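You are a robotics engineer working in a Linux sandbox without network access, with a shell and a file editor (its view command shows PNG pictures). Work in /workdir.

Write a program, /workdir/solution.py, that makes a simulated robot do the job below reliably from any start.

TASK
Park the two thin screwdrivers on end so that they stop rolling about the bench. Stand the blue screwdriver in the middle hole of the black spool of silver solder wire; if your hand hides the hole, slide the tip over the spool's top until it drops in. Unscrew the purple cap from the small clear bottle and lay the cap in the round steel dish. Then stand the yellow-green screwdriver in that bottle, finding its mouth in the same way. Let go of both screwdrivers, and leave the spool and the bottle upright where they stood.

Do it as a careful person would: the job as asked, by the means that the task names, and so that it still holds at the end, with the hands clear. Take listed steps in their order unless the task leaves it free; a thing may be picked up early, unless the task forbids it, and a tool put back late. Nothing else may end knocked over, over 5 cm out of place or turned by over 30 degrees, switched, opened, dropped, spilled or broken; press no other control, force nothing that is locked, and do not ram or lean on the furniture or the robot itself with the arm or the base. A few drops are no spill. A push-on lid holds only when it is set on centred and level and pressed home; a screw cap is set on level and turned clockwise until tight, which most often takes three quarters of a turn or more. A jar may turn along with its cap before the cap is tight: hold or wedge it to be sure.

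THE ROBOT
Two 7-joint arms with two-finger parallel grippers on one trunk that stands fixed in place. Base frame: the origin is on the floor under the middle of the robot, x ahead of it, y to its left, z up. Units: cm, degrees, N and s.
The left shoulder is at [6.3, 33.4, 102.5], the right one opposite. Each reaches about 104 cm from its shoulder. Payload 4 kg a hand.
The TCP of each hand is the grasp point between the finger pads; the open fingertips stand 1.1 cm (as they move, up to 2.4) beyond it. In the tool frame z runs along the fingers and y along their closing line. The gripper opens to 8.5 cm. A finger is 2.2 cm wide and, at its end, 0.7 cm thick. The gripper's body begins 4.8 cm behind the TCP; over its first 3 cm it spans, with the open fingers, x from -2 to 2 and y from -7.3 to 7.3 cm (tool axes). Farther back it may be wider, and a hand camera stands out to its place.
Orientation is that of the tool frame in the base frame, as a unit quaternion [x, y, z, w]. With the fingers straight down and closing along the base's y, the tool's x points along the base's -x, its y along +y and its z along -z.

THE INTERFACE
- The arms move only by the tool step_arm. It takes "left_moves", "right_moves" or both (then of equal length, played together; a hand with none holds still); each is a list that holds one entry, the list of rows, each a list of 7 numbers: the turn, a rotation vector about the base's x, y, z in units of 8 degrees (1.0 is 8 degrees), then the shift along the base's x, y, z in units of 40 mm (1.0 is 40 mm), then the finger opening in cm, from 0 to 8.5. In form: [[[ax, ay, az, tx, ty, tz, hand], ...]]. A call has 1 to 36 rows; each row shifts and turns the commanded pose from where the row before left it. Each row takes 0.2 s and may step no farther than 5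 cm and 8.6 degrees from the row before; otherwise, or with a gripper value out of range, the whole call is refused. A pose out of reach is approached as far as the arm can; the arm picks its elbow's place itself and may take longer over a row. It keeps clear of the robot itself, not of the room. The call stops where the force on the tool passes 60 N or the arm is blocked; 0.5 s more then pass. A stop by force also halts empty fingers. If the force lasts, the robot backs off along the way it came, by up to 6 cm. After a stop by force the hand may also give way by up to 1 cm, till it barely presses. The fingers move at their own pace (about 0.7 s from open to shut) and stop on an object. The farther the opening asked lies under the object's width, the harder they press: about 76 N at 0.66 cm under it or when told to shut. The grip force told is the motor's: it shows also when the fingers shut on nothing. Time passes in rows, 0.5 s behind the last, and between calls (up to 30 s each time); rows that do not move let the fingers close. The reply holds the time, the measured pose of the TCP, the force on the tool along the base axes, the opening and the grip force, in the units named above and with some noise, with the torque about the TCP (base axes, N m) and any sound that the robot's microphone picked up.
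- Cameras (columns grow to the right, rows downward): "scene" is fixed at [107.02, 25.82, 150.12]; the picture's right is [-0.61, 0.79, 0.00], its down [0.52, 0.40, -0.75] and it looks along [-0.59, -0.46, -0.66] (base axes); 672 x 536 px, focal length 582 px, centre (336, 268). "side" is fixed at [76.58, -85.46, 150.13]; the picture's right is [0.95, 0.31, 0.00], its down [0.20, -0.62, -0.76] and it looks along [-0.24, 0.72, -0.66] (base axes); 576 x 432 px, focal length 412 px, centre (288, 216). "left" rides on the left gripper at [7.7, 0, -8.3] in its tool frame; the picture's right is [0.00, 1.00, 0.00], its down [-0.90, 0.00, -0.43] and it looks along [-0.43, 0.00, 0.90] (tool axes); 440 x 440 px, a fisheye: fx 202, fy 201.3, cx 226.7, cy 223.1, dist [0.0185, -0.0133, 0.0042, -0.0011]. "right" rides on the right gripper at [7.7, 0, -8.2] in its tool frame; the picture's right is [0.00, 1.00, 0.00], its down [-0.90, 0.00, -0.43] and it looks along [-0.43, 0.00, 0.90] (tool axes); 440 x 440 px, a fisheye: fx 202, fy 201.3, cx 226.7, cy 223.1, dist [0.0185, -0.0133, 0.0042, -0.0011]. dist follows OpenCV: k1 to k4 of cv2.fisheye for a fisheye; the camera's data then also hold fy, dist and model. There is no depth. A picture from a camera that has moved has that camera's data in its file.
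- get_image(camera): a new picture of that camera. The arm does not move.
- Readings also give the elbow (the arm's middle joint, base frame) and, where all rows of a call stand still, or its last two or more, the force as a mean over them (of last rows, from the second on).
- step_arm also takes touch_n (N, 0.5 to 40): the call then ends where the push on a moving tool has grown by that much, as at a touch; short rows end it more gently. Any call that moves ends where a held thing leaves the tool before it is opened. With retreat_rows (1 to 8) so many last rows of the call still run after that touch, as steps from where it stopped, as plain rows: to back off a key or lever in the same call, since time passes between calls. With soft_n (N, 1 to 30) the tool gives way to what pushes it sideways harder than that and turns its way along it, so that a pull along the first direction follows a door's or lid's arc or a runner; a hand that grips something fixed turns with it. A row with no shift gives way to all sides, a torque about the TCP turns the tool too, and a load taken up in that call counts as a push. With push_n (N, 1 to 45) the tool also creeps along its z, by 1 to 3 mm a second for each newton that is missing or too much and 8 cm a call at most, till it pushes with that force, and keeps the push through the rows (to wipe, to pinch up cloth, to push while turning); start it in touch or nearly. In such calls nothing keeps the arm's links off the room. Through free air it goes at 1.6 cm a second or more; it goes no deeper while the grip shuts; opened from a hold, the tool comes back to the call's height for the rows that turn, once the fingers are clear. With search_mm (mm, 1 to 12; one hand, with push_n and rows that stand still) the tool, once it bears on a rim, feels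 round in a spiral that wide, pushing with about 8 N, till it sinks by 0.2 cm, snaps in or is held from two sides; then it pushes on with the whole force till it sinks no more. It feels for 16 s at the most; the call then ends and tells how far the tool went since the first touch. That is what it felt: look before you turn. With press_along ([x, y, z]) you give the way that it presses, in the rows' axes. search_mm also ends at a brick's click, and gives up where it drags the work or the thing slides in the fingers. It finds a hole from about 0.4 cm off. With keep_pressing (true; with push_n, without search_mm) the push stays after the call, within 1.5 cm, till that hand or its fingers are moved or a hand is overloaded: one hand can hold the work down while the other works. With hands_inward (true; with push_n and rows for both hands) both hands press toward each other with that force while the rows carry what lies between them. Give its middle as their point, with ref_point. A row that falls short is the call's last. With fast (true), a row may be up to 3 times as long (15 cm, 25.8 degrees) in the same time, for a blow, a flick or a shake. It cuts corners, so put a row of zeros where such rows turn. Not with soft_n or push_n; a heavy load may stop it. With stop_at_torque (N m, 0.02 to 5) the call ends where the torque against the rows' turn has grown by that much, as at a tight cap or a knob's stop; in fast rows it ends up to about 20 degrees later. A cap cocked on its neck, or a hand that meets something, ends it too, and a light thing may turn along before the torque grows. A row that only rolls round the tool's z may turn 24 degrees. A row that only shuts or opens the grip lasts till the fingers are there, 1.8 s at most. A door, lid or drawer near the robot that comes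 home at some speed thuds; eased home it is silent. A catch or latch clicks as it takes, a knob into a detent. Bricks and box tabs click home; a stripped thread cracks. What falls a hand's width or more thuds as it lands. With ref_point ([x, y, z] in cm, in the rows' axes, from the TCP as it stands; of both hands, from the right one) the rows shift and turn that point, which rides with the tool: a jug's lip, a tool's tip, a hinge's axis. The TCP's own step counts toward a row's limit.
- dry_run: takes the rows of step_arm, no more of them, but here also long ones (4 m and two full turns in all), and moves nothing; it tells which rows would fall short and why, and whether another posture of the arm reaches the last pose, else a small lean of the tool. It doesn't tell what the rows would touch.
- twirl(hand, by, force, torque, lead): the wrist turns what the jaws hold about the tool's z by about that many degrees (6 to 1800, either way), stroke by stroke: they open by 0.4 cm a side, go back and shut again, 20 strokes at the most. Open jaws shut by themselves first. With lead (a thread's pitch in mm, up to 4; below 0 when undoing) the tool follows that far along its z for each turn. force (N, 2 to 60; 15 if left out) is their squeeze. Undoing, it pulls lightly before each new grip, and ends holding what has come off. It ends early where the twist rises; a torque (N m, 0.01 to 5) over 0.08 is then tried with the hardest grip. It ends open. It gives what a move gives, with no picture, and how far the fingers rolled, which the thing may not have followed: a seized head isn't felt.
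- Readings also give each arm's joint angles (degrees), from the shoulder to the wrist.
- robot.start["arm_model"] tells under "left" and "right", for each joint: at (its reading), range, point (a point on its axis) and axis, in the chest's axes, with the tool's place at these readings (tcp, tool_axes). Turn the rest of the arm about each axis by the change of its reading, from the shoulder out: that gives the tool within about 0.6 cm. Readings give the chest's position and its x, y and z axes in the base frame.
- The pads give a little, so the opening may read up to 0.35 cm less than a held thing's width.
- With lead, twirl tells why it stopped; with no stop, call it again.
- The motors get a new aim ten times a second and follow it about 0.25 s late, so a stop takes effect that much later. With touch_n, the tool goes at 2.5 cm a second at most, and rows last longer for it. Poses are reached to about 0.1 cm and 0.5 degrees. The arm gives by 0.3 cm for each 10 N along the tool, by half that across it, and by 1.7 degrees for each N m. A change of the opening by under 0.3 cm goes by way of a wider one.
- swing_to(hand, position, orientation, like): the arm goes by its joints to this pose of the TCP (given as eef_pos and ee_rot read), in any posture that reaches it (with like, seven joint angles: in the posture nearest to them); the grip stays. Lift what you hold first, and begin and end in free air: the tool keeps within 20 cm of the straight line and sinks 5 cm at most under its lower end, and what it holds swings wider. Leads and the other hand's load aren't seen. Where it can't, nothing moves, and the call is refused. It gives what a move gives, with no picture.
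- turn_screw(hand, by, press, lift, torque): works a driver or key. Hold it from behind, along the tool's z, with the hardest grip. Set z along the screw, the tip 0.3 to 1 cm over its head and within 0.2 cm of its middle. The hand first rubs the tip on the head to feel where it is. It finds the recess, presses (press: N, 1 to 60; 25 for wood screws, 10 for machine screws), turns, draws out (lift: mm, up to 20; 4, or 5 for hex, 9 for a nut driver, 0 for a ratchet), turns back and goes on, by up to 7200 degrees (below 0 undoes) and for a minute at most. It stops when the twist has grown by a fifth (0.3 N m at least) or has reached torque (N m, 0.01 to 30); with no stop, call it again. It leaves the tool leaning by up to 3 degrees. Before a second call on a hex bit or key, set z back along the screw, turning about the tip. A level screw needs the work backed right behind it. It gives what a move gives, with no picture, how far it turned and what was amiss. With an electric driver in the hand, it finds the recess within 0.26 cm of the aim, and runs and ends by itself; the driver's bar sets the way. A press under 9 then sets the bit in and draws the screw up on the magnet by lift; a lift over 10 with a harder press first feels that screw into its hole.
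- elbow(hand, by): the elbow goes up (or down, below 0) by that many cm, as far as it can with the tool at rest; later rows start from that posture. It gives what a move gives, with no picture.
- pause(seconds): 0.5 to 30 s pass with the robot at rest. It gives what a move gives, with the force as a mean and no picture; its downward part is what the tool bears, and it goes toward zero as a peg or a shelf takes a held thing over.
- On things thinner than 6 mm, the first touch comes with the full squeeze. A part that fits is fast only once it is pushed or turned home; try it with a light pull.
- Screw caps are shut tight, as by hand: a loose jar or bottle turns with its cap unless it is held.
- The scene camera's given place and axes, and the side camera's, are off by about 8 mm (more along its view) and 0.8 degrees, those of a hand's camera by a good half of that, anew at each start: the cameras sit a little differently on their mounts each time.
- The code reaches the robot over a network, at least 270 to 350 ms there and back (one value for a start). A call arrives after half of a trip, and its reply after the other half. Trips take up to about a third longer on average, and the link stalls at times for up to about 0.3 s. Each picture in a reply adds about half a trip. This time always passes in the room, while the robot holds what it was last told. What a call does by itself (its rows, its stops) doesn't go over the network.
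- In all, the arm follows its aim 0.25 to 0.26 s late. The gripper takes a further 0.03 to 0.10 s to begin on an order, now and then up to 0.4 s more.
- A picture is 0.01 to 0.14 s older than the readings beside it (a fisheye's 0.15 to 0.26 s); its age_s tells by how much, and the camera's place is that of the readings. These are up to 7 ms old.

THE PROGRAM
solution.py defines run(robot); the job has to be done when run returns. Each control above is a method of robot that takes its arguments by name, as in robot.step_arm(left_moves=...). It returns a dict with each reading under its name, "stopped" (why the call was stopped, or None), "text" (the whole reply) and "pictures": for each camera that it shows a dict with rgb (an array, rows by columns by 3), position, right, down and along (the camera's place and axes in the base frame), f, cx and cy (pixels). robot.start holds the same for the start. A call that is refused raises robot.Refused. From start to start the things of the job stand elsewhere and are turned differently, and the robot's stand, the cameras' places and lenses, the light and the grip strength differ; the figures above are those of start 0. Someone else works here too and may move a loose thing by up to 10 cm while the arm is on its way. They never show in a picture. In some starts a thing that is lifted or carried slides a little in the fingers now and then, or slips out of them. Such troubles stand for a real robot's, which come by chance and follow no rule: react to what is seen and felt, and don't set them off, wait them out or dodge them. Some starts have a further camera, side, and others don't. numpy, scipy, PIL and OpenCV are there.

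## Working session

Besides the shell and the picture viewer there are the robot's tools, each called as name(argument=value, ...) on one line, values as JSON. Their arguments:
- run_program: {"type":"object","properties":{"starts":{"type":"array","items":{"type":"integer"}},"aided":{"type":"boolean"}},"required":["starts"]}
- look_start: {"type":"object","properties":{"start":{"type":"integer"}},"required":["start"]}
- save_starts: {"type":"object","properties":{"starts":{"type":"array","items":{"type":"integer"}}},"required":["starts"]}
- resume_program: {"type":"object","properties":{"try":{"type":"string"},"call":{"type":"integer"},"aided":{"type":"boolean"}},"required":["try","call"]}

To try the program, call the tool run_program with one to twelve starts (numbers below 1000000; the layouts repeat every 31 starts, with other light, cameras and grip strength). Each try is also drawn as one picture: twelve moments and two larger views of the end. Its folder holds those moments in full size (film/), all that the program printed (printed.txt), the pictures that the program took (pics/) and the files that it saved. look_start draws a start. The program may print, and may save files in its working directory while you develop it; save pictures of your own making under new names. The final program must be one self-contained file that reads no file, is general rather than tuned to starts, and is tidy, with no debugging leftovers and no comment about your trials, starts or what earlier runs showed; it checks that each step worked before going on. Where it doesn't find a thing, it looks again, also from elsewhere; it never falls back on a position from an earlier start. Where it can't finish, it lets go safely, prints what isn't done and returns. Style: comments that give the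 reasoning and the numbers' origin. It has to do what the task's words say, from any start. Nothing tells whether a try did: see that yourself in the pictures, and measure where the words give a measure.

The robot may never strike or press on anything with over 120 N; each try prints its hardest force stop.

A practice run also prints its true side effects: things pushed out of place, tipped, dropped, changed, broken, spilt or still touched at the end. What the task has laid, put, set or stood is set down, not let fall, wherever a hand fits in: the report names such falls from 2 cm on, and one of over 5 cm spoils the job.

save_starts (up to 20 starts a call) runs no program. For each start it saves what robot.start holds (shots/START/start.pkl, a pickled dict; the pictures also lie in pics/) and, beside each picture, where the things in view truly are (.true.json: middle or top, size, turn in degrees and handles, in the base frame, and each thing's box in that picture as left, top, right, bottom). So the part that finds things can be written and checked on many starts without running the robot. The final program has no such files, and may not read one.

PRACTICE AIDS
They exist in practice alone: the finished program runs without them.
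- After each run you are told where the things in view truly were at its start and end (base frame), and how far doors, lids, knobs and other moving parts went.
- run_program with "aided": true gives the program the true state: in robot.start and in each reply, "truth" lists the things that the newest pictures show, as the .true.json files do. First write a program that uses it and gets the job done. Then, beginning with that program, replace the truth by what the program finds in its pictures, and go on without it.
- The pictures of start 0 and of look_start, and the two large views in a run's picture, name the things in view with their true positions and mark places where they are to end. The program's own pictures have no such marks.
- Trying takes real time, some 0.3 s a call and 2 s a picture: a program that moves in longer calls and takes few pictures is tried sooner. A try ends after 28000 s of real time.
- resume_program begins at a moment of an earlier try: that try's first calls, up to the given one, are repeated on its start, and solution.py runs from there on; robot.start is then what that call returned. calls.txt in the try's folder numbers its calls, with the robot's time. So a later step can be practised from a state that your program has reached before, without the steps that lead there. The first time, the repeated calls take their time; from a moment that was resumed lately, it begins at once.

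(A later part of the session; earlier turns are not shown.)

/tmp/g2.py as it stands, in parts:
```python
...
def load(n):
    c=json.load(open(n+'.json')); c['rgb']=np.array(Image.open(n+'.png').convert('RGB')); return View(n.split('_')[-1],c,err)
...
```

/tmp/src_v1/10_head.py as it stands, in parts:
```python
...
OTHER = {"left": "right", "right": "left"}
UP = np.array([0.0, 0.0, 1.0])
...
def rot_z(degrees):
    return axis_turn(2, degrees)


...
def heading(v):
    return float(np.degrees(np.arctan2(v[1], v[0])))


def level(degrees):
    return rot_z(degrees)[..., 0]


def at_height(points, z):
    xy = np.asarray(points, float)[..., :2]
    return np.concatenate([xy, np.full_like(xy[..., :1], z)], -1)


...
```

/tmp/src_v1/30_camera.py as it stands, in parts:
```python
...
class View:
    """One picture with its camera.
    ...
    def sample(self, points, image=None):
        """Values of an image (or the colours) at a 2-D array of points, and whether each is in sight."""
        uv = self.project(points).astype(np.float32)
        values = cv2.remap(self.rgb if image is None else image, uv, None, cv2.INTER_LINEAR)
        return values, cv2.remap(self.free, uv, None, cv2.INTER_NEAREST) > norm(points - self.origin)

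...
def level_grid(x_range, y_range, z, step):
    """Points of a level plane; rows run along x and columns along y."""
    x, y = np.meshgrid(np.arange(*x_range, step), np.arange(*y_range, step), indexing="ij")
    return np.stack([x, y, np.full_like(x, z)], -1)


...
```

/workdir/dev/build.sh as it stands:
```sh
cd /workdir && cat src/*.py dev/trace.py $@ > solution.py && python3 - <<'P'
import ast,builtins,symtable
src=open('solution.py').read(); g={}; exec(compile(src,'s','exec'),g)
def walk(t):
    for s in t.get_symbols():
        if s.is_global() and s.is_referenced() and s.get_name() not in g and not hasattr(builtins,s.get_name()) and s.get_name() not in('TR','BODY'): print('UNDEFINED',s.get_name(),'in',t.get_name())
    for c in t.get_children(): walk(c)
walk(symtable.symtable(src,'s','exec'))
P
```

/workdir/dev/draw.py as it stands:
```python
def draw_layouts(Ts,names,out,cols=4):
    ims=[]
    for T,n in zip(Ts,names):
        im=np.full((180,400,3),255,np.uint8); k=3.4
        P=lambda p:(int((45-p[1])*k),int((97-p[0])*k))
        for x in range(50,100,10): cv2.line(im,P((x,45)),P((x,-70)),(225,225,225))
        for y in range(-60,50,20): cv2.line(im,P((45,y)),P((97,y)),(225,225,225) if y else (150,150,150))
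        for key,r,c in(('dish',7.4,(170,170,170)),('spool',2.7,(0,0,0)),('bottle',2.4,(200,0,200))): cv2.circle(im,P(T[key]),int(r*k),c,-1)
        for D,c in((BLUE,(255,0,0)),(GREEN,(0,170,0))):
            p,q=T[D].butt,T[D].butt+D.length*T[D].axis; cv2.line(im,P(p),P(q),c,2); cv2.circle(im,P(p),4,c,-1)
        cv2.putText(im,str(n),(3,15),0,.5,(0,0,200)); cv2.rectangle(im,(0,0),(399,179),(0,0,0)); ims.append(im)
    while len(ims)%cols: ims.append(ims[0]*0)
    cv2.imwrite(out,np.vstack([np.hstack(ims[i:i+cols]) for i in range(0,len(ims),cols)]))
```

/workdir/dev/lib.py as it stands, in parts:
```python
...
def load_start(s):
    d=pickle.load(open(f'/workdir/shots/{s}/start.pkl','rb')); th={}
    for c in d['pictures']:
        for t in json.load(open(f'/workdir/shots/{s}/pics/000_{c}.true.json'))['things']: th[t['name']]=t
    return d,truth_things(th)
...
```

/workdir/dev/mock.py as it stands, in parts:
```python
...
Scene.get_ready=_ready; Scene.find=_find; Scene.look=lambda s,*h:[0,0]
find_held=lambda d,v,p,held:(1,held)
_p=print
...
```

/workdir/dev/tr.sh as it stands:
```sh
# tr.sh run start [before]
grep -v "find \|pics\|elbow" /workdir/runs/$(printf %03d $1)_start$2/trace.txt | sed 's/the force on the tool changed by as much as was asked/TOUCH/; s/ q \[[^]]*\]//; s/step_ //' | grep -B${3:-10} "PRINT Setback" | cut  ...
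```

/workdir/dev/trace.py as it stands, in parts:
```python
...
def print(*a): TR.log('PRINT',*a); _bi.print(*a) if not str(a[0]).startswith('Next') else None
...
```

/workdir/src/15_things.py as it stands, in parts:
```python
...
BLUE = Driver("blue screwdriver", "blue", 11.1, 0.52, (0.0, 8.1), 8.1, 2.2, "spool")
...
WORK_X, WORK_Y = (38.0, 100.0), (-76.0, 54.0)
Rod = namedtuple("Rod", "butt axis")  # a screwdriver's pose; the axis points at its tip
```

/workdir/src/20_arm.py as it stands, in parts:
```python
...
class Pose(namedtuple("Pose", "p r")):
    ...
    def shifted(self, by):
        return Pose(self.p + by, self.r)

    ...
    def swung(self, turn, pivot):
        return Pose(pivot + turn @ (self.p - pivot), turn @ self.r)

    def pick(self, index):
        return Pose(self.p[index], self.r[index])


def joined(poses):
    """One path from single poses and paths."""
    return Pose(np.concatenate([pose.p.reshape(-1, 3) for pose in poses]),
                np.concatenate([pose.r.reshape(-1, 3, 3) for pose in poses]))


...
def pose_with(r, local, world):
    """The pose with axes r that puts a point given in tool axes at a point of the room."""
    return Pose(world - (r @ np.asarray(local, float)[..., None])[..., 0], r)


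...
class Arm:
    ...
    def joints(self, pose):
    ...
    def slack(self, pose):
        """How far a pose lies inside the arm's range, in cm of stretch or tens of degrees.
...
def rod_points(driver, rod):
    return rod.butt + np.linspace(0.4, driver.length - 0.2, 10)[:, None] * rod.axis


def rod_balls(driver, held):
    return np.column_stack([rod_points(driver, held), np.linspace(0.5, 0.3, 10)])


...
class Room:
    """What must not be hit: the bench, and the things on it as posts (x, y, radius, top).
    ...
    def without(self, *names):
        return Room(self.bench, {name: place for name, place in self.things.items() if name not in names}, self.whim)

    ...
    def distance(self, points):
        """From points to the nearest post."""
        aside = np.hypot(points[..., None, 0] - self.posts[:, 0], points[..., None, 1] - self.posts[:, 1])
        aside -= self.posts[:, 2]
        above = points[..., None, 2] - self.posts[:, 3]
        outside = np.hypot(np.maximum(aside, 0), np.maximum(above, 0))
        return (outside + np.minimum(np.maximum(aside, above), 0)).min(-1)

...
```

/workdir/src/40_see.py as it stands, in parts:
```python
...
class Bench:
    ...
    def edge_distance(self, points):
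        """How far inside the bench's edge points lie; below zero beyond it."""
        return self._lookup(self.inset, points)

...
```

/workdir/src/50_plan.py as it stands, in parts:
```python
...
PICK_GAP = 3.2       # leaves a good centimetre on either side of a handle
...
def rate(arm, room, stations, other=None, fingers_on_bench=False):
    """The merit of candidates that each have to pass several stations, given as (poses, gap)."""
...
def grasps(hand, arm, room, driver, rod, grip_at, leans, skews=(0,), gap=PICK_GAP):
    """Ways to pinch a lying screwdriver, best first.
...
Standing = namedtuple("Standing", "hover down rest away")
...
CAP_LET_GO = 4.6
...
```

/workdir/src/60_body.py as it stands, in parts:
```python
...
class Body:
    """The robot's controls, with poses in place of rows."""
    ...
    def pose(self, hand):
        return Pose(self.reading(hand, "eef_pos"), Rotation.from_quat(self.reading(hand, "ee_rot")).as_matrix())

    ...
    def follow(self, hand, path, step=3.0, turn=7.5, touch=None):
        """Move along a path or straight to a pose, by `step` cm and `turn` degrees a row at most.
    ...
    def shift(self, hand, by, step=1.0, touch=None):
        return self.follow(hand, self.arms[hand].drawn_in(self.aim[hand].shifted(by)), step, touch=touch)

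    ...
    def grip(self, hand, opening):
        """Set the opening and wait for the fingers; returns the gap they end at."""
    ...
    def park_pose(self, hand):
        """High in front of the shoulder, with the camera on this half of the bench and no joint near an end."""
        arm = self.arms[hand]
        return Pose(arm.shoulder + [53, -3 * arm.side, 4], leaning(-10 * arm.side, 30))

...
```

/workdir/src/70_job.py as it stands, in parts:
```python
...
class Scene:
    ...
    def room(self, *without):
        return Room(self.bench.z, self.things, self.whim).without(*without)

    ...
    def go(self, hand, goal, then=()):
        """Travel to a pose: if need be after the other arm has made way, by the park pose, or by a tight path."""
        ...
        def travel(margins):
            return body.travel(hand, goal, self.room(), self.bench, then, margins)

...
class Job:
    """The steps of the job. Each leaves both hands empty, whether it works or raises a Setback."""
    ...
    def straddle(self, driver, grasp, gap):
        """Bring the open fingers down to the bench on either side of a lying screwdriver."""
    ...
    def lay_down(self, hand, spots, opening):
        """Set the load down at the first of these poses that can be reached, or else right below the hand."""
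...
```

```bash
cd /workdir && sed -i 's/^find_held=lambda/Scene.is_credible=lambda s,n,sc,p,v:sc>.5\nfind_held=lambda/' dev/mock.py; export OMP_NUM_THREADS=1 OPENBLAS_NUM_THREADS=1; (timeout 570 python3 dev/mock.py 1004,1005,1012,1013,1014,1020,1021,1028,1029,1003,1007 > /tmp/a.txt 2>&1 & timeout 570 python3 dev/mock.py 1031,1036,1037,1039,1044,1045,1052,1053,1060,1061,1006 >/tmp/b.txt 2>&1; wait); tail -n 14 /tmp/a.txt /tmp/b.txt | cut -c1-200
```

```text
==> /tmp/a.txt <==
1004 ok   steps 5 calls 175 cpu 15 (0.4, 'dish') 1.5 [13, 10] 
1005 ok   steps 4 calls 152 cpu 8 (-0.0, 'dish') 1.3 [13, 10] 
1012 ok   steps 4 calls 164 cpu 16 (1.1, 'dish') 1.3 [14, 10] 
1013 ok   steps 4 calls 152 cpu 6 (1.4, 'bottle') 2.0 [11, 10] 
1014 ok   steps 5 calls 181 cpu 15 (1.2, 'bottle') 1.5 [11, 10] 
1020 ok   steps 4 calls 144 cpu 13 (-0.3, 'dish') 1.3 [13, 10] 
1021 ok   steps 5 calls 173 cpu 7 (1.3, 'bottle') 1.3 [13, 10] 
1028 ok   steps 4 calls 150 cpu 11 (1.2, 'bottle') 1.9 [10, 10] 
1029 ok   steps 5 calls 176 cpu 8 (1.3, 'bottle') 1.3 [13, 10] 
1003 ok   steps 4 calls 156 cpu 7 (1.2, 'bottle') 1.5 [13, 10] 
1007 ok   steps 5 calls 172 cpu 18 (1.3, 'bottle') 1.3 [11, 10] 
failed []

==> /tmp/b.txt <==
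1031 ok   steps 4 calls 137 cpu 16 (1.4, 'bottle') 2.0 [11, 10] 
1036 ok   steps 4 calls 146 cpu 12 (0.1, 'dish') 1.3 [10, 10] 
1037 FAIL steps 18 calls 116 cpu 14 (1.3, 'bottle') 1.2 [13] {'no hand can get at the yellow-green screwdriver.': 15}
1039 ok   steps 4 calls 155 cpu 13 (1.3, 'bottle') 1.5 [13, 10] 
1044 ok   steps 4 calls 149 cpu 10 (-0.0, 'dish') 1.3 [17, 10] 
1045 ok   steps 4 calls 149 cpu 7 (1.4, 'bottle') 1.9 [11, 10] 
1052 ok   steps 4 calls 151 cpu 15 (0.5, 'dish') 1.1 [10, 10] 
1053 ok   steps 5 calls 176 cpu 6 (1.0, 'dish') 1.3 [13, 10] 
1060 ok   steps 5 calls 188 cpu 7 (1.4, 'bottle') 1.0 [22, 10] 
1061 ok   steps 5 calls 168 cpu 8 (-0.2, 'dish') 1.3 [13, 10] 
1006 FAIL steps 1 calls 461 cpu 7 (2.2, 'blue screwdriver') 9.0 [4] {'the blue screwdriver is nowhere to be seen.': 14}
failed [1037, 1006]
```

```bash
cd /workdir && cat > dev/noside.py <<'P'

_binit2=Body.__init__
def _noside(s,r): _binit2(s,r); s.fixed_cameras=['scene']
Body.__init__=_noside
P
cat > dev/scenA.py <<'P'

# dev: staged mishaps -- a wrong aim at the holes, the cap put beside the dish, the green one put under the dish's rim
_ONCE=set()
def _once(k): return not (k in _ONCE or _ONCE.add(k))
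_lower=Job.lower
def _lower2(s,driver,hand,poses,feel_about):
    if _once((driver.colour,1)) or _once((driver.colour,2)):
        off=level(40)*(1.25 if driver is BLUE else 1.42)
        poses=Standing(*[p.shifted(off) for p in poses]); s.body.follow(hand,poses.hover,0.5)
    r=_lower(s,driver,hand,poses,feel_about); print('lower',driver.colour,feel_about,r); return r
Job.lower=_lower2
_lay=Job.lay_in_dish
def _lay2(s,hand,cap):
    if not _once('cap'): return _lay(s,hand,cap)
    b,sc=s.body,s.scene; b.travel(OTHER[hand],b.park_pose(OTHER[hand]),sc.room())
    P=level_grid((56,78),(-35,5),78.95,2).reshape(-1,3); ps=pose_with(np.array([b.aim[hand].r]*len(P)),cap,P)
    k=(np.minimum(sc.room().distance(P),sc.bench.edge_distance(P))-99*(b.arms[hand].slack(ps)<.5)).argmax()
    s.lay_down(hand,[ps.pick(k)],CAP_LET_GO); print('cap put at',P[k])
Job.lay_in_dish=_lay2
_stand=Job.stand
def _stand2(s,driver):
    if driver is BLUE or 'under' in _ONCE: return _stand(s,driver)
    b,sc=s.body,s.scene; rod=sc.things[driver]; dish=sc.things['dish']; arm=b.arms['right']; room=sc.room(driver); best=None
    for g in grasps('right',arm,room,driver,rod,13.0,range(-50,1,10))[:10]:
        for a in range(20,200,15):
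            for sg in(-1,1):
                ax=level(a+90*sg); butt=at_height(dish,rod.butt[2])+6.3*level(a)-4.8*ax
                p=g.pose.swung(rot_z(heading(ax)-heading(rod.axis)),rod.butt).shifted(butt-rod.butt); ps=joined([p,p.shifted(3.5*level(a))])
                line=rod_points(driver,Rod(butt+3.5*level(a),ax))
                v=g.score+min(rate(arm,Room(78,room.things,0,.8),[(ps,1.8)],None,True))+min(room.without('dish').distance(line).min(),sc.bench.edge_distance(line).min(),4)*3-np.abs(arm.joints(p)-arm.joints(g.pose)).sum()/200
                if best is None or v>best[0]: best=(v,g,ps)
    _ONCE.add('under')
    if best is None or not np.isfinite(best[0]): print('cannot stage'); return
    v,g,ps=best; s.straddle(driver,g,PICK_GAP); print('shaft gap',b.grip('right',0)); b.shift('right',3*UP,.7); del sc.things[driver]
    cl=Body.check_loads; Body.check_loads=lambda s:0; b.load['right']=rod_balls(driver,g.rod)
    try:
        print('go',sc.go('right',ps.pick(1).shifted(3*UP))); b.follow('right',ps.pick(1).shifted(.2*UP),.3,touch=3.0); b.follow('right',ps.pick(0).shifted(.2*UP),.3)
        b.grip('right',1.8); b.shift('right',6*UP)
    finally: Body.check_loads=cl
Job.stand=_stand2
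P
sh dev/build.sh dev/noside.py dev/scenA.py
```

```text
(no output)
```

run_program(starts=[74,75,76,77], aided=true)

```text
start 74: the program ran to its end; ended at 612 s after 407 calls; force stops 0; side effects: none; picture: runs/019_start74/film.png
truly, at the start (base frame, cm): blue screwdriver middle [69.1, 18.9, 78.5], turned -44.0 degrees; solder spool middle [80.2, 7.2, 79.4], turned 36.0 degrees; small clear bottle middle [59.7, -39.5, 83.6], turned 107.0 degrees; steel parts dish middle [74.2, -44.4, 80.1], turned -25.0 degrees; green screwdriver middle [76.6, -26.4, 78.4], turned 27.0 degrees; lid middle [59.7, -39.5, 88.6], turned 107.0 degrees
truly, at the end (base frame, cm): blue screwdriver middle [79.5, 6.6, 83.2], turned -38.0 degrees; solder spool middle [80.5, 7.7, 79.4], turned 34.0 degrees; small clear bottle middle [58.8, -40.3, 83.6], turned 107.0 degrees; steel parts dish middle [74.2, -44.4, 80.1], turned -25.0 degrees; green screwdriver middle [58.6, -40.5, 85.1], turned -30.0 degrees; lid middle [74.7, -44.4, 79.3], turned 86.0 degrees; usb plug middle [89.6, 56.5, 110.0], turned 108.0 degrees; earbud middle [91.7, 55.3, 112.1], turned 130.0 degrees; thick usb cable middle [89.9, 55.9, 121.7]; earphone cable middle [91.9, 55.4, 122.1]; usb plug middle [91.0, 57.1, 121.7], turned 139.0 degrees
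truly, parts that move: top bench drawer unit drawer slides from 0 (shut) to 273 (open) mm: 0 at the start, 0 to 0 on the way, 0 at the end; charger switch turns from -9 (shut) to 9 (open) degrees: -9 at the start, -9 to -9 on the way, -9 at the end
lower blue False False
lower blue True True
cap put at [70 -7 78]
shaft gap 0.02
Setback: the right hand did not get to its pose.
lower green False False
lower green True False
lower green True True
Done: both screwdrivers stand and the cap lies in the dish.
calls 407 pics 104 cpu 31

start 75: the program ran to its end; ended at 792 s after 533 calls; force stops 0; side effects: none; picture: runs/019_start75/film.png
truly, at the start (base frame, cm): blue screwdriver middle [63.8, 2.1, 78.5], turned 110.0 degrees; solder spool middle [74.1, 1.0, 79.4], turned -75.0 degrees; small clear bottle middle [77.4, -19.2, 83.6], turned 12.0 degrees; steel parts dish middle [77.1, -37.2, 80.1], turned -150.0 degrees; green screwdriver middle [66.5, -18.7, 78.4], turned -170.0 degrees
truly, at the end (base frame, cm): blue screwdriver middle [76.2, 2.2, 83.3], turned -156.0 degrees; solder spool middle [74.4, 1.1, 79.4], turned -74.0 degrees; small clear bottle middle [77.2, -19.3, 83.6], turned 11.0 degrees; steel parts dish middle [77.1, -37.2, 80.1], turned -150.0 degrees; green screwdriver middle [77.1, -18.8, 85.1], turned -105.0 degrees; lid middle [77.3, -37.3, 79.3], turned -21.0 degrees; usb plug middle [89.6, 61.5, 110.0], turned 108.0 degrees; charging cable middle [93.6, 25.6, 78.2]; earbud middle [91.7, 60.3, 112.1], turned 130.0 degrees
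truly, parts that move: charger switch turns from -9 (shut) to 9 (open) degrees: -9 at the start, -9 to -9 on the way, -9 at the end
lower blue False False
lower blue True True
cap put at [64 -3 78]
Setback: the right hand has lost what it held.
Setback: the right hand has lost what it held.
shaft gap 0.2
go True
lower green False False
lower green True False
lower green True True
Done: both screwdrivers stand and the cap lies in the dish.
calls 533 pics 122 cpu 38

start 76: the program ran to its end; ended at 928 s after 588 calls; force stops 0; side effects: none; picture: runs/019_start76/film.png
truly, at the start (base frame, cm): blue screwdriver middle [55.7, -21.2, 78.5], turned -126.0 degrees; solder spool middle [64.2, 21.1, 79.4], turned -102.0 degrees; small clear bottle middle [74.2, -30.0, 83.6], turned 97.0 degrees; steel parts dish middle [71.3, -46.1, 80.1], turned -68.0 degrees; green screwdriver middle [66.6, -5.1, 78.4], turned 45.0 degrees; lid middle [74.2, -30.0, 88.6], turned 97.0 degrees
truly, at the end (base frame, cm): blue screwdriver middle [66.1, 22.0, 83.3], turned -69.0 degrees; solder spool middle [64.2, 21.1, 79.4], turned -102.0 degrees; small clear bottle middle [73.4, -31.2, 83.6], turned 93.0 degrees; steel parts dish middle [72.0, -46.0, 80.1], turned -67.0 degrees; green screwdriver middle [73.2, -31.5, 85.1], turned 15.0 degrees; lid middle [72.1, -45.9, 79.3], turned 66.0 degrees; charging cable middle [88.6, 30.7, 78.2]
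truly, parts that move: charger switch turns from -9 (shut) to 9 (open) degrees: -9 at the start, -9 to -9 on the way, -9 at the end; heater knob turns from 0 (shut) to 120 (open) degrees: 0 at the start, 0 to 0 on the way, 0 at the end
Setback: the fingers missed the blue screwdriver.
lower blue False False
lower blue True True
cap put at [ 64 -21  78]
shaft gap 0.19
go True
Setback: the right hand did not get to its pose.
lower green False False
lower green True False
lower green True True
Done: both screwdrivers stand and the cap lies in the dish.
calls 588 pics 158 cpu 54

start 77: the program ran to its end; ended at 674 s after 442 calls; force stops 0; side effects: none; picture: runs/019_start77/film.png
truly, at the start (base frame, cm): blue screwdriver middle [73.0, -5.8, 78.5], turned 64.0 degrees; solder spool middle [59.9, 5.2, 79.4], turned 150.0 degrees; small clear bottle middle [55.2, -23.3, 83.6], turned 23.0 degrees; steel parts dish middle [69.9, -39.8, 80.1], turned -75.0 degrees; green screwdriver middle [63.2, -19.7, 78.4], turned 156.0 degrees; lid middle [55.2, -23.3, 88.6], turned 23.0 degrees
truly, at the end (base frame, cm): blue screwdriver middle [59.3, 6.3, 83.3], turned 22.0 degrees; solder spool middle [60.1, 5.3, 79.4], turned 150.0 degrees; small clear bottle middle [55.1, -23.4, 83.6], turned 23.0 degrees; steel parts dish middle [69.9, -39.8, 80.1], turned -75.0 degrees; green screwdriver middle [54.7, -23.8, 85.1], turned -20.0 degrees; lid middle [70.1, -40.0, 79.3], turned -65.0 degrees; usb plug middle [84.6, 61.5, 110.0], turned 108.0 degrees; charging cable middle [88.6, 25.6, 78.2]; earbud middle [86.7, 60.3, 112.1], turned 130.0 degrees; thick usb cable middle [84.9, 60.9, 121.7]; earbud middle [87.6, 60.3, 120.3], turned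 127.0 degrees; earphone cable middle [86.9, 60.4, 122.1]; usb plug middle [86.0, 62.1, 121.7], turned 139.0 degrees
truly, parts that move: charger switch turns from -9 (shut) to 9 (open) degrees: -9 at the start, -9 to -9 on the way, -9 at the end
lower blue False False
lower blue True True
cap put at [70 -3 78]
shaft gap 0.0
go True
lower green False False
lower green True False
lower green True True
Done: both screwdrivers stand and the cap lies in the dish.
calls 442 pics 113 cpu 34
```

```bash
cd /workdir && for s in 74 75 76 77; do echo "== $s"; grep ">> \|TRUTH\|PRINT\|plan_drag" runs/019_start$s/trace.txt | grep -v ">> survey\|>> measure\|Next\|take_stance\|>> insert\|>> let_go\|>> upend\|get_ready" | cut -c1-150 | sed 's/screwdriver //; s/small clear //; s/  */ /g'; done
```

```text
== 74
[52] >> pick 
[72] TRUTH blue [69.1, 18.9, 78.5] -> [69.3, 18.7, 78.5] -44.0 2
[98] >> lower 
[100] PRINT lower blue False False
[107] >> lower 
[109] >> slide_in 
[124] TRUTH blue [79.9, 7.0, 85.7] -> [80.1, 7.3, 84.1] -48.0 101
[124] TRUTH solder spool [80.3, 7.2, 79.4] -> [80.5, 7.6, 79.4] 34.0 0
[125] TRUTH blue [80.1, 7.3, 84.1] -> [80.1, 7.4, 83.5] -48.0 102
[126] PRINT lower blue True True
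[131] TRUTH blue [80.1, 7.3, 83.5] -> [79.9, 6.9, 83.4] -48.0 106
[132] TRUTH blue [79.9, 6.9, 83.4] -> [79.5, 6.6, 83.2] -38.0 113
[150] >> uncap 
[150] >> reach_for_bottle 
[183] >> unscrew 
[230] >> lay_down 
[235] TRUTH lid [70.0, -7.2, 81.2] -> [69.9, -7.2, 79.0] 106.0 1
[241] PRINT cap put at [70 -7 78]
[249] >> fetch_cap 
[268] >> lay_in_dish 
[277] >> set_cap_down 
[278] TRUTH lid [74.6, -44.1, 84.4] -> [74.7, -44.5, 79.4] 87.0 0
[315] PRINT shaft gap 0.02
[318] PRINT Setback: the right hand did not get to its pose.
[326] >> pick 
[362] >> lower 
[363] TRUTH bottle [59.8, -39.5, 83.6] -> [59.4, -39.8, 83.6] 107.0 0
[364] PRINT lower green False False
[371] >> lower 
[372] TRUTH bottle [59.3, -39.9, 83.6] -> [58.8, -40.2, 83.6] 107.0 1
[373] PRINT lower green True False
[379] >> lower 
[382] PRINT lower green True True
[388] TRUTH green [58.8, -40.1, 85.7] -> [58.6, -40.5, 85.1] -30.0 96
[407] PRINT Done: both screwdrivers stand and the cap lies in the dish.
== 75
[52] >> pick 
[96] >> lower 
[98] PRINT lower blue False False
[105] >> lower 
[107] >> slide_in 
[126] TRUTH blue [75.8, 1.8, 85.9] -> [75.4, 1.7, 84.3] -160.0 93
[127] TRUTH blue [75.4, 1.7, 84.3] -> [75.3, 1.5, 83.5] -160.0 93
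[128] PRINT lower blue True True
[133] TRUTH blue [75.3, 1.5, 83.5] -> [75.7, 1.8, 83.5] -160.0 93
[136] TRUTH blue [75.9, 1.9, 83.4] -> [76.2, 2.1, 83.3] -157.0 94
[151] >> uncap 
[151] >> reach_for_bottle 
[178] >> unscrew 
[196] TRUTH bottle [77.3, -19.3, 83.9] -> [77.3, -19.2, 83.6] 11.0 0
[205] TRUTH bottle [77.3, -19.3, 83.9] -> [77.2, -19.3, 83.6] 11.0 0
[214] TRUTH bottle [77.3, -19.3, 83.9] -> [77.2, -19.3, 83.6] 11.0 0
[223] TRUTH bottle [77.3, -19.3, 84.0] -> [77.3, -19.2, 83.6] 11.0 0
[232] TRUTH bottle [77.3, -19.3, 84.0] -> [77.3, -19.2, 83.6] 11.0 0
[243] TRUTH bottle [77.3, -19.3, 84.0] -> [77.3, -19.2, 83.6] 11.0 0
[254] TRUTH bottle [77.3, -19.3, 84.0] -> [77.3, -19.2, 83.6] 11.0 0
[263] TRUTH bottle [77.3, -19.2, 83.9] -> [77.3, -19.2, 83.6] 11.0 0
[283] >> lay_down 
[287] TRUTH lid [63.8, -2.8, 81.2] -> [63.8, -2.9, 79.0] -78.0 0
[293] PRINT cap put at [64 -3 78]
[302] >> fetch_cap 
[321] >> lay_in_dish 
[323] TRUTH lid [63.9, -2.9, 81.9] -> [61.2, -5.5, 78.9] -21.0 180
[324] PRINT Setback: the right hand has lost what it held.
[331] >> fetch_cap 
[349] TRUTH lid [61.2, -5.5, 79.0] -> [61.1, -5.6, 79.4] -22.0 165
[349] >> lay_in_dish 
[350] TRUTH lid [61.1, -5.6, 79.4] -> [61.1, -5.5, 78.9] -21.0 180
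[351] PRINT Setback: the right hand has lost what it held.
[358] >> fetch_cap 
[377] >> lay_in_dish 
[387] >> set_cap_down 
[389] TRUTH lid [77.2, -37.3, 80.0] -> [77.3, -37.3, 79.3] -21.0 180
[426] PRINT shaft gap 0.2
[428] TRUTH green [66.5, -18.7, 81.4] -> [66.2, -18.6, 78.4] -167.0 45
[431] PRINT go True
[442] >> pick 
[486] >> lower 
[488] PRINT lower green False False
[495] >> lower 
[497] >> slide_in 
[501] PRINT lower green True False
[507] >> lower 
[510] PRINT lower green True True
[516] TRUTH green [77.2, -19.2, 86.2] -> [77.1, -18.8, 85.1] -105.0 92
[533] PRINT Done: both screwdrivers stand and the cap lies in the dish.
== 76
[51] >> pick 
[70] TRUTH blue [55.7, -21.2, 78.5] -> [63.4, -15.7, 78.5] -162.0 1
[77] PRINT Setback: the fingers missed the blue screwdriver.
[85] >> pick 
[122] >> lower 
[124] PRINT lower blue False False
[131] >> lower 
[133] >> slide_in 
[152] TRUTH blue [65.7, 21.9, 85.7] -> [65.2, 21.7, 83.7] -100.0 79
[153] TRUTH blue [65.2, 21.7, 83.7] -> [65.2, 21.7, 83.4] -100.0 79
[154] PRINT lower blue True True
[159] TRUTH blue [65.2, 21.7, 83.5] -> [65.5, 22.0, 83.5] -99.0 75
[160] TRUTH blue [65.5, 22.0, 83.5] -> [66.1, 22.0, 83.3] -69.0 59
[177] >> uncap 
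[177] >> reach_for_bottle 
[206] >> unscrew 
[229] TRUTH bottle [74.2, -30.0, 83.7] -> [74.2, -30.1, 84.0] 96.0 0
[231] TRUTH bottle [74.2, -30.1, 84.0] -> [74.2, -30.1, 83.7] 96.0 0
[252] >> lay_down 
[256] TRUTH lid [63.8, -20.9, 81.1] -> [64.0, -20.9, 79.0] 95.0 0
[261] PRINT cap put at [ 64 -21 78]
[269] >> fetch_cap 
[286] >> lay_in_dish 
[294] >> set_cap_down 
[296] TRUTH lid [71.3, -46.0, 80.1] -> [71.4, -46.0, 79.4] 65.0 0
[331] PRINT shaft gap 0.19
[337] PRINT go True
[338] TRUTH green [61.8, -49.1, 81.4] -> [61.8, -49.2, 78.5] 5.0 3
[339] TRUTH steel parts dish [71.3, -46.1, 80.1] -> [72.0, -46.0, 80.1] -67.0 0
[339] TRUTH green [61.8, -49.2, 78.5] -> [65.2, -48.9, 78.4] 5.0 3
[339] TRUTH lid [71.4, -46.0, 79.3] -> [72.0, -45.9, 79.3] 66.0 0
[353] >> drag_free 
[353] plan_drag ((5.35 right P[ 65.53 -55.25 80.6 ]z[-0.01 0.17 -0.98] ([-12.82 0. 4.53] [ 0.98 -0. -0.17])) [-3.36 -2.16 0. ]) 0.1s
[391] >> drag_free 
[391] plan_drag ((4.61 right P[ 65.5 -55.02 80.44]z[ 0. -0. -1.] ([13.2 -0. 2.08] [-1. -0. 0.])) [-3.38 -2.15 0. ]) 0.1s
[414] TRUTH green [65.2, -48.8, 78.4] -> [64.8, -48.8, 78.4] 6.0 3
[417] TRUTH green [64.8, -48.8, 78.4] -> [65.1, -48.7, 78.4] 7.0 45
[418] PRINT Setback: the right hand did not get to its pose.
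[429] >> drag_free 
[429] plan_drag ((4.26 right P[ 65.5 -54.83 80.44]z[ 0. -0. -1.] ([13.2 0. 2.08] [-1. -0. 0.])) [-3.31 -2.25 0. ]) 0.1s
[451] TRUTH green [65.2, -48.7, 78.6] -> [61.8, -50.9, 78.7] 8.0 45
[452] TRUTH green [61.8, -50.9, 78.7] -> [61.8, -50.9, 78.4] 8.0 45
[465] >> pick 
[487] >> lay_down 
[490] TRUTH green [57.9, -39.6, 81.3] -> [57.7, -39.6, 79.1] -12.0 45
[491] TRUTH green [57.7, -39.6, 79.1] -> [57.7, -39.6, 78.4] -12.0 45
[504] >> pick 
[544] >> lower 
[545] TRUTH bottle [74.2, -30.1, 83.6] -> [73.8, -30.6, 83.6] 94.0 0
[546] PRINT lower green False False
[553] >> lower 
[554] TRUTH bottle [73.8, -30.6, 83.6] -> [73.5, -31.1, 83.6] 93.0 0
[555] PRINT lower green True False
[561] >> lower 
[564] PRINT lower green True True
[570] TRUTH green [73.5, -31.2, 85.7] -> [73.2, -31.5, 85.1] 15.0 93
[588] PRINT Done: both screwdrivers stand and the cap lies in the dish.
== 77
[52] >> pick 
[90] >> lower 
[92] PRINT lower blue False False
[99] >> lower 
[101] >> slide_in 
[120] TRUTH blue [59.4, 6.2, 85.9] -> [59.8, 5.9, 83.8] 19.0 83
[121] TRUTH blue [59.8, 5.9, 83.8] -> [59.9, 5.9, 83.5] 19.0 83
[122] PRINT lower blue True True
[127] TRUTH blue [59.9, 5.9, 83.5] -> [59.4, 6.1, 83.5] 19.0 79
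[128] TRUTH blue [59.4, 6.1, 83.5] -> [59.3, 6.3, 83.3] 22.0 75
[146] >> uncap 
[146] >> reach_for_bottle 
[174] >> unscrew 
[191] TRUTH bottle [55.1, -23.2, 83.9] -> [55.0, -23.2, 83.6] 23.0 1
[200] TRUTH bottle [55.0, -23.3, 83.9] -> [55.1, -23.2, 83.6] 23.0 0
[220] >> lay_down 
[224] TRUTH lid [69.9, -2.7, 81.1] -> [69.9, -2.7, 79.0] -36.0 0
[230] PRINT cap put at [70 -3 78]
[239] >> fetch_cap 
[257] >> lay_in_dish 
[266] >> set_cap_down 
[268] TRUTH lid [70.1, -40.0, 80.0] -> [70.1, -40.0, 79.4] -65.0 0
[275] TRUTH lid [70.1, -40.0, 79.6] -> [70.1, -40.0, 79.3] -65.0 0
[303] PRINT shaft gap 0.0
[305] PRINT go True
[320] >> pick 
[341] >> lay_down 
[344] TRUTH green [67.0, -15.4, 81.2] -> [67.0, -15.4, 79.0] 178.0 0
[345] TRUTH green [67.0, -15.4, 79.0] -> [67.0, -15.4, 78.4] 178.0 0
[357] >> pick 
[394] >> lower 
[396] PRINT lower green False False
[403] >> lower 
[405] >> slide_in 
[409] PRINT lower green True False
[415] >> lower 
[418] PRINT lower green True True
[424] TRUTH green [54.8, -23.4, 85.5] -> [54.7, -23.8, 85.1] -20.0 94
[442] PRINT Done: both screwdrivers stand and the cap lies in the dish.
```

```bash
cd /workdir && awk -F'[][]' '$2>=353 && $2<=456' runs/019_start76/trace.txt | grep -v "find \(spool\|bottle\|dish\|blue\|cap\)\|find_standing\|elbow\| go \|pause" | sed 's/the force on the tool changed by as much as was asked/TOUCH/; s/ q \[[^]]*\]//; s/step_ //' | cut -c1-200 | grep -v " [rl] [0-9]*  t .*, \(9[0-9]\|10[0-9]\|8[6-9]\)\.[0-9]*\] F" | head -90; grep "reach_for_bottle (" runs/019_start75/trace.txt
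```

```text
[353]   pics 86 (le ri sc) start
[353]    plan_relay None 0.4s
[353] >> drag_free 
[353]    plan_drag ((5.35 right P[ 65.53 -55.25  80.6 ]z[-0.01  0.17 -0.98] ([-12.82   0.     4.53] [ 0.98 -0.   -0.17])) [-3.36 -2.16  0.  ]) 0.1s
[362]   pics 89 (le ri sc) drag_free
[362]    find green near (0.46 ([ 64.81 -42.24  78.36] [ 0.07 -1.    0.  ]) False)
[363]   r 3  t 588.6 [65.56, -54.94, 85.5] F [-1.6, -0.6, 0.5] g 1.81  
[368]   pics 92 (le ri sc) drag_free
[368]    find green near (0.56 ([ 64.54 -42.3   78.36] [ 0.1  -0.99  0.  ]) False)
[369]   r 9 4.0 t 595.6 [65.79, -55.5, 81.17] F [0.7, -0.8, 0.2] g 1.81  
[370]   r 18 2.5 t 598.9 [65.82, -55.51, 80.58] F [0.4, 0.2, 0.5] g 1.81  stopped in row 12 (right hand): TOUCH
[372]   r 2  t 601.6 [65.84, -55.39, 80.69] F [-0.8, -0.3, 0.1] g 1.81  
[373]   r 1  t 602.7 [65.81, -55.5, 80.68] F [0.12, 0.25, 0.0] g 1.39  
[374]   r 1  t 604.2 [65.9, -55.51, 80.66] F [-0.1, -0.1, 0.27] g 0.0  
[375]   r 1  t 605.3 [65.81, -55.48, 80.91] F [0.3, -0.3, -0.5] g 0.0  
[376]   r 9 4.0 t 608.0 [62.41, -57.76, 80.89] F [0.0, 0.1, 0.5] g 0.0  
[377]   r 1  t 609.1 [62.41, -57.71, 80.61] F [0.3, -0.7, -0.3] g 0.0  
[378]   r 1  t 610.3 [62.42, -57.71, 80.64] F [0.12, -0.12, -0.11] g 1.79  
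[379]   r 6  t 612.4 [62.52, -57.7, 85.67] F [0.1, 0.2, -0.1] g 1.79  
[379] >> survey 
[387]   pics 95 (le ri sc) survey
[387]    find green near (0.51 ([ 64.94 -41.83  78.36] [ 0.04 -1.    0.  ]) False)
[387] PRINT Next: stand the yellow-green screwdriver in the bottle.
[387]    plan_direct None 0.0s
[391]   pics 98 (le ri sc) start
[391]    plan_relay None 0.4s
[391] >> drag_free 
[391]    plan_drag ((4.61 right P[ 65.5  -55.02  80.44]z[ 0. -0. -1.] ([13.2  -0.    2.08] [-1. -0.  0.])) [-3.38 -2.15  0.  ]) 0.1s
[399]   pics 101 (le ri sc) drag_free
[399]    find green near (0.40 ([ 64.5  -41.94  78.36] [ 0.09 -1.    0.  ]) False)
[400]   r 3  t 639.4 [65.31, -54.75, 85.47] F [0.3, -0.9, -0.1] g 1.77  
[405]   pics 104 (le ri sc) drag_free
[405]    find green near (0.42 ([ 64.46 -41.94  78.36] [ 0.1 -1.   0. ]) False)
[406]   r 9 4.0 t 646.7 [65.95, -55.2, 81.02] F [-0.1, -0.3, 0.3] g 1.77  
[407]   r 18 2.5 t 650.0 [65.94, -55.21, 80.42] F [-0.3, -0.1, 0.8] g 1.77  stopped in row 11 (right hand): TOUCH
[409]   r 2  t 652.6 [65.94, -55.21, 80.52] F [-0.5, -1.0, 0.2] g 1.77  
[410]   r 1  t 653.7 [65.95, -55.21, 80.52] F [0.32, 0.08, 0.01] g 1.36  
[411]   r 1  t 655.1 [65.97, -55.2, 80.64] F [0.07, 0.21, 1.01] g 0.01  
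[412]   r 1  t 656.6 [65.83, -55.17, 80.67] F [0.4, -0.7, 0.1] g 0.01  stopped in row 1 (right hand): the held thing left the tool; the commanded pose is now the measured one
[414]     TRUTH green screwdriver [65.2, -48.8, 78.4] -> [64.8, -48.8, 78.4] 6.0 3
[414]   r 9 4.0 t 659.3 [65.43, -55.35, 80.65] F [-0.8, -0.3, -0.3] g 0.01  stopped in row 3 (right hand): the held thing left the tool; the commanded pose is now the measured one
[417]     TRUTH green screwdriver [64.8, -48.8, 78.4] -> [65.1, -48.7, 78.4] 7.0 45
[417]   r 1  t 663.4 [65.43, -55.38, 80.65] F [-0.03, -0.13, 0.1] g 1.79  
[418]   r 6  t 665.5 [65.38, -55.41, 85.72] F [0.7, -0.9, -0.6] g 1.79  
[418] PRINT Setback: the right hand did not get to its pose.
[418] >> survey 
[425]   pics 107 (le ri sc) survey
[425]    find green near (0.55 ([ 64.54 -41.67  78.36] [ 0.07 -1.    0.  ]) False)
[425] PRINT Next: stand the yellow-green screwdriver in the bottle.
[425]    plan_direct None 0.0s
[429]   pics 110 (le ri sc) start
[429]    plan_relay None 0.4s
[429] >> drag_free 
[429]    plan_drag ((4.26 right P[ 65.5  -54.83  80.44]z[ 0. -0. -1.] ([13.2   0.    2.08] [-1. -0.  0.])) [-3.31 -2.25  0.  ]) 0.1s
[437]   pics 113 (le ri sc) drag_free
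[437]    find green near (0.48 ([ 64.15 -41.78  78.36] [ 0.13 -0.99  0.  ]) False)
[438]   r 3  t 691.1 [65.55, -54.83, 85.48] F [0.0, 0.8, -0.2] g 1.86  
[443]   pics 116 (le ri sc) drag_free
[443]    find green near (0.49 ([ 64.24 -41.84  78.36] [ 0.13 -0.99  0.  ]) False)
[444]   r 9 4.0 t 698.1 [65.93, -54.99, 81.0] F [1.1, -0.8, 0.5] g 1.86  
[445]   r 18 2.5 t 701.4 [65.99, -55.04, 80.42] F [-0.8, -0.2, 0.6] g 1.86  stopped in row 12 (right hand): TOUCH
[447]   r 2  t 704.0 [66.0, -55.03, 80.53] F [-0.6, 0.1, 0.3] g 1.86  
[448]   r 1  t 705.2 [65.99, -55.03, 80.53] F [-0.12, -0.14, 0.09] g 1.44  
[449]   r 1  t 706.7 [65.99, -55.03, 80.53] F [0.12, 0.06, 0.09] g 0.2  
[450]   r 1  t 707.8 [66.0, -55.06, 80.74] F [-0.3, 0.4, -0.8] g 0.2  
[451]     TRUTH green screwdriver [65.2, -48.7, 78.6] -> [61.8, -50.9, 78.7] 8.0 45
[451]   r 9 4.0 t 710.5 [62.65, -57.22, 80.86] F [0.0, -0.4, -0.3] g 0.2  
[452]     TRUTH green screwdriver [61.8, -50.9, 78.7] -> [61.8, -50.9, 78.4] 8.0 45
[452]   r 1  t 711.6 [62.63, -57.26, 80.54] F [-0.3, 0.8, -1.0] g 0.2  
[453]   r 1  t 713.0 [62.63, -57.25, 80.63] F [0.04, -0.04, -0.09] g 1.81  
[454]   r 6  t 715.0 [62.64, -57.24, 85.63] F [-0.1, 0.3, -0.1] g 1.81  
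[454] >> survey 
[168]    reach_for_bottle (17.41 left (-70.00 70.00 5.50) right 20 180 50.00 30.00)
```

```bash
cd /workdir && cat > dev/seg.sh <<'P'
awk -F'[][]' "\$2>=$3 && \$2<=$4" /workdir/runs/$(printf %03d $1)_start$2/trace.txt | grep -v "find \(spool\|bottle\|dish\|blue\|green\)\|find_standing\|elbow\| go " | sed 's/the force on the tool changed by as much as was asked/TOUCH/; s/ q \[[^]]*\]//; s/step_ //' | cut -c1-190
P
sh dev/seg.sh 19 75 316 324; sh dev/seg.sh 19 75 344 351;  sh dev/seg.sh 19 75 372 380; grep plan_cap runs/019_start75/trace.txt; echo; for f in runs/01[2-9]*/trace.txt; do awk -v f=$f '/>> /{t=$3} /has lost/{printf "%s ", t; n++} END{if(n) print f}' $f; done
```

```text
[317]   pics 56 (le ri sc) fetch_cap
[317]    find cap near (0.82 [63.81 -2.99 77.91] False)
[318]   r 2  t 485.6 [63.66, -3.23, 84.4] F [0.0, -0.5, -0.2] g 5.39  
[319]   r 8 4.0 t 488.0 [63.67, -3.09, 80.52] F [0.0, 0.1, 0.6] g 5.39  
[320]   r 1  t 489.5 [63.67, -3.09, 80.56] F [-0.1, -0.27, -0.01] g 3.51  
[321]   r 5  t 491.3 [63.66, -3.05, 83.58] F [0.0, -0.2, -0.5] g 3.51  
[321] >> lay_in_dish 
[322]   l 1  t 492.3 [58.94, 30.0, 106.58] F [0.36, 0.02, -0.58] g 8.51  
[323]     TRUTH lid [63.9, -2.9, 81.9] -> [61.2, -5.5, 78.9] -21.0 180
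[323]   r 8  t 494.8 [65.44, -10.9, 89.49] F [0.8, -1.1, 0.4] g 0.01  stopped in row 8 (right hand): the held thing left the tool; the commanded pose is now the measured one
[324] PRINT Setback: the right hand has lost what it held.
[324] >> survey 
[345]   pics 65 (le ri sc) fetch_cap
[345]    find cap near (0.81 [61.07 -5.63 77.91] False)
[346]   r 2  t 520.6 [60.72, -5.84, 84.49] F [0.1, -0.3, 0.5] g 5.39  
[347]   r 8 4.0 t 523.3 [60.68, -5.78, 80.73] F [0.4, -0.6, -0.7] g 5.39  
[348]   r 1  t 525.2 [60.73, -5.76, 80.78] F [0.09, -0.11, 0.22] g 3.49  
[349]     TRUTH lid [61.2, -5.5, 79.0] -> [61.1, -5.6, 79.4] -22.0 165
[349]   r 5  t 527.0 [60.71, -5.75, 83.84] F [-1.1, 0.8, -0.1] g 3.41  
[349] >> lay_in_dish 
[350]     TRUTH lid [61.1, -5.6, 79.4] -> [61.1, -5.5, 78.9] -21.0 180
[350]   l 1  t 528.2 [58.93, 29.98, 106.6] F [0.5, -0.08, 0.15] g 8.51  stopped in row 1 (right hand): the held thing left the tool; the commanded pose is now the measured one
[351] PRINT Setback: the right hand has lost what it held.
[351] >> survey 
[373]   pics 74 (le ri sc) fetch_cap
[373]    find cap near (0.80 [60.98 -5.66 77.91] False)
[374]   r 2  t 556.0 [60.96, -5.8, 84.52] F [-0.6, 0.4, 0.3] g 5.43  
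[375]   r 8 4.0 t 558.4 [60.88, -5.76, 80.63] F [0.0, 0.7, -0.4] g 5.43  
[376]   r 1  t 560.2 [60.88, -5.76, 80.68] F [-0.17, 0.11, 0.08] g 3.57  
[377]   r 5  t 562.0 [60.79, -5.9, 83.71] F [-0.8, 0.4, 0.1] g 3.57  
[377] >> lay_in_dish 
[378]   l 1  t 563.0 [58.93, 29.98, 106.6] F [0.01, 0.19, -0.14] g 8.51  
[379]   r 8  t 565.5 [64.99, -14.12, 89.68] F [0.2, -0.8, -1.3] g 3.57  
[302]    plan_cap_pick (9.71 right P[63.66 -2.92 80.59]z[ 0.15  0.09 -0.98] None) 0.1s
[331]    plan_cap_pick (9.69 right P[60.91 -5.56 80.59]z[ 0.15  0.09 -0.98] None) 0.1s
[358]    plan_cap_pick (9.16 right P[60.86 -5.67 80.59]z[ 0.12  0.12 -0.98] None) 0.1s

pick take_stance pick runs/012_start32/trace.txt
take_stance take_stance take_stance runs/012_start34/trace.txt
lay_down runs/016_start40/trace.txt
take_stance take_stance take_stance runs/016_start45/trace.txt
take_stance take_stance runs/016_start47/trace.txt
upend take_stance take_stance take_stance runs/018_start69/trace.txt
upend runs/018_start72/trace.txt
lay_in_dish lay_in_dish runs/019_start75/trace.txt
```

```bash
cd /workdir && cat > /tmp/top.py <<'P'
exec(open('/workdir/dev/lib.py').read())
ims=[]
for s in (0,7,12,15):
    d,T=load_start(s); row=[]
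    for c in('scene','side'):
        v=View(c,d['pictures'][c],{},8.5,(np.zeros((0,3)),np.zeros(0)))
        g=level_grid((30,125),(-100,100),78,.25); im,seen=v.sample(g); im=np.ascontiguousarray(im*seen[...,None])
        cv2.rectangle(im,(int((WORK_Y[0]+100)*4),int((WORK_X[0]-30)*4)),(int((WORK_Y[1]+100)*4),int((WORK_X[1]-30)*4)),(255,0,0),1)
        row.append(im[::-1,::-1])
    ims.append(np.hstack(row))
cv2.imwrite('/tmp/c.png',np.vstack(ims)[...,::-1])
P
python3 /tmp/top.py
```

```text
[ WARN:0@0.660] global loadsave.cpp:1063 imwrite_ Unsupported depth image for selected encoder is fallbacked to CV_8U.
```

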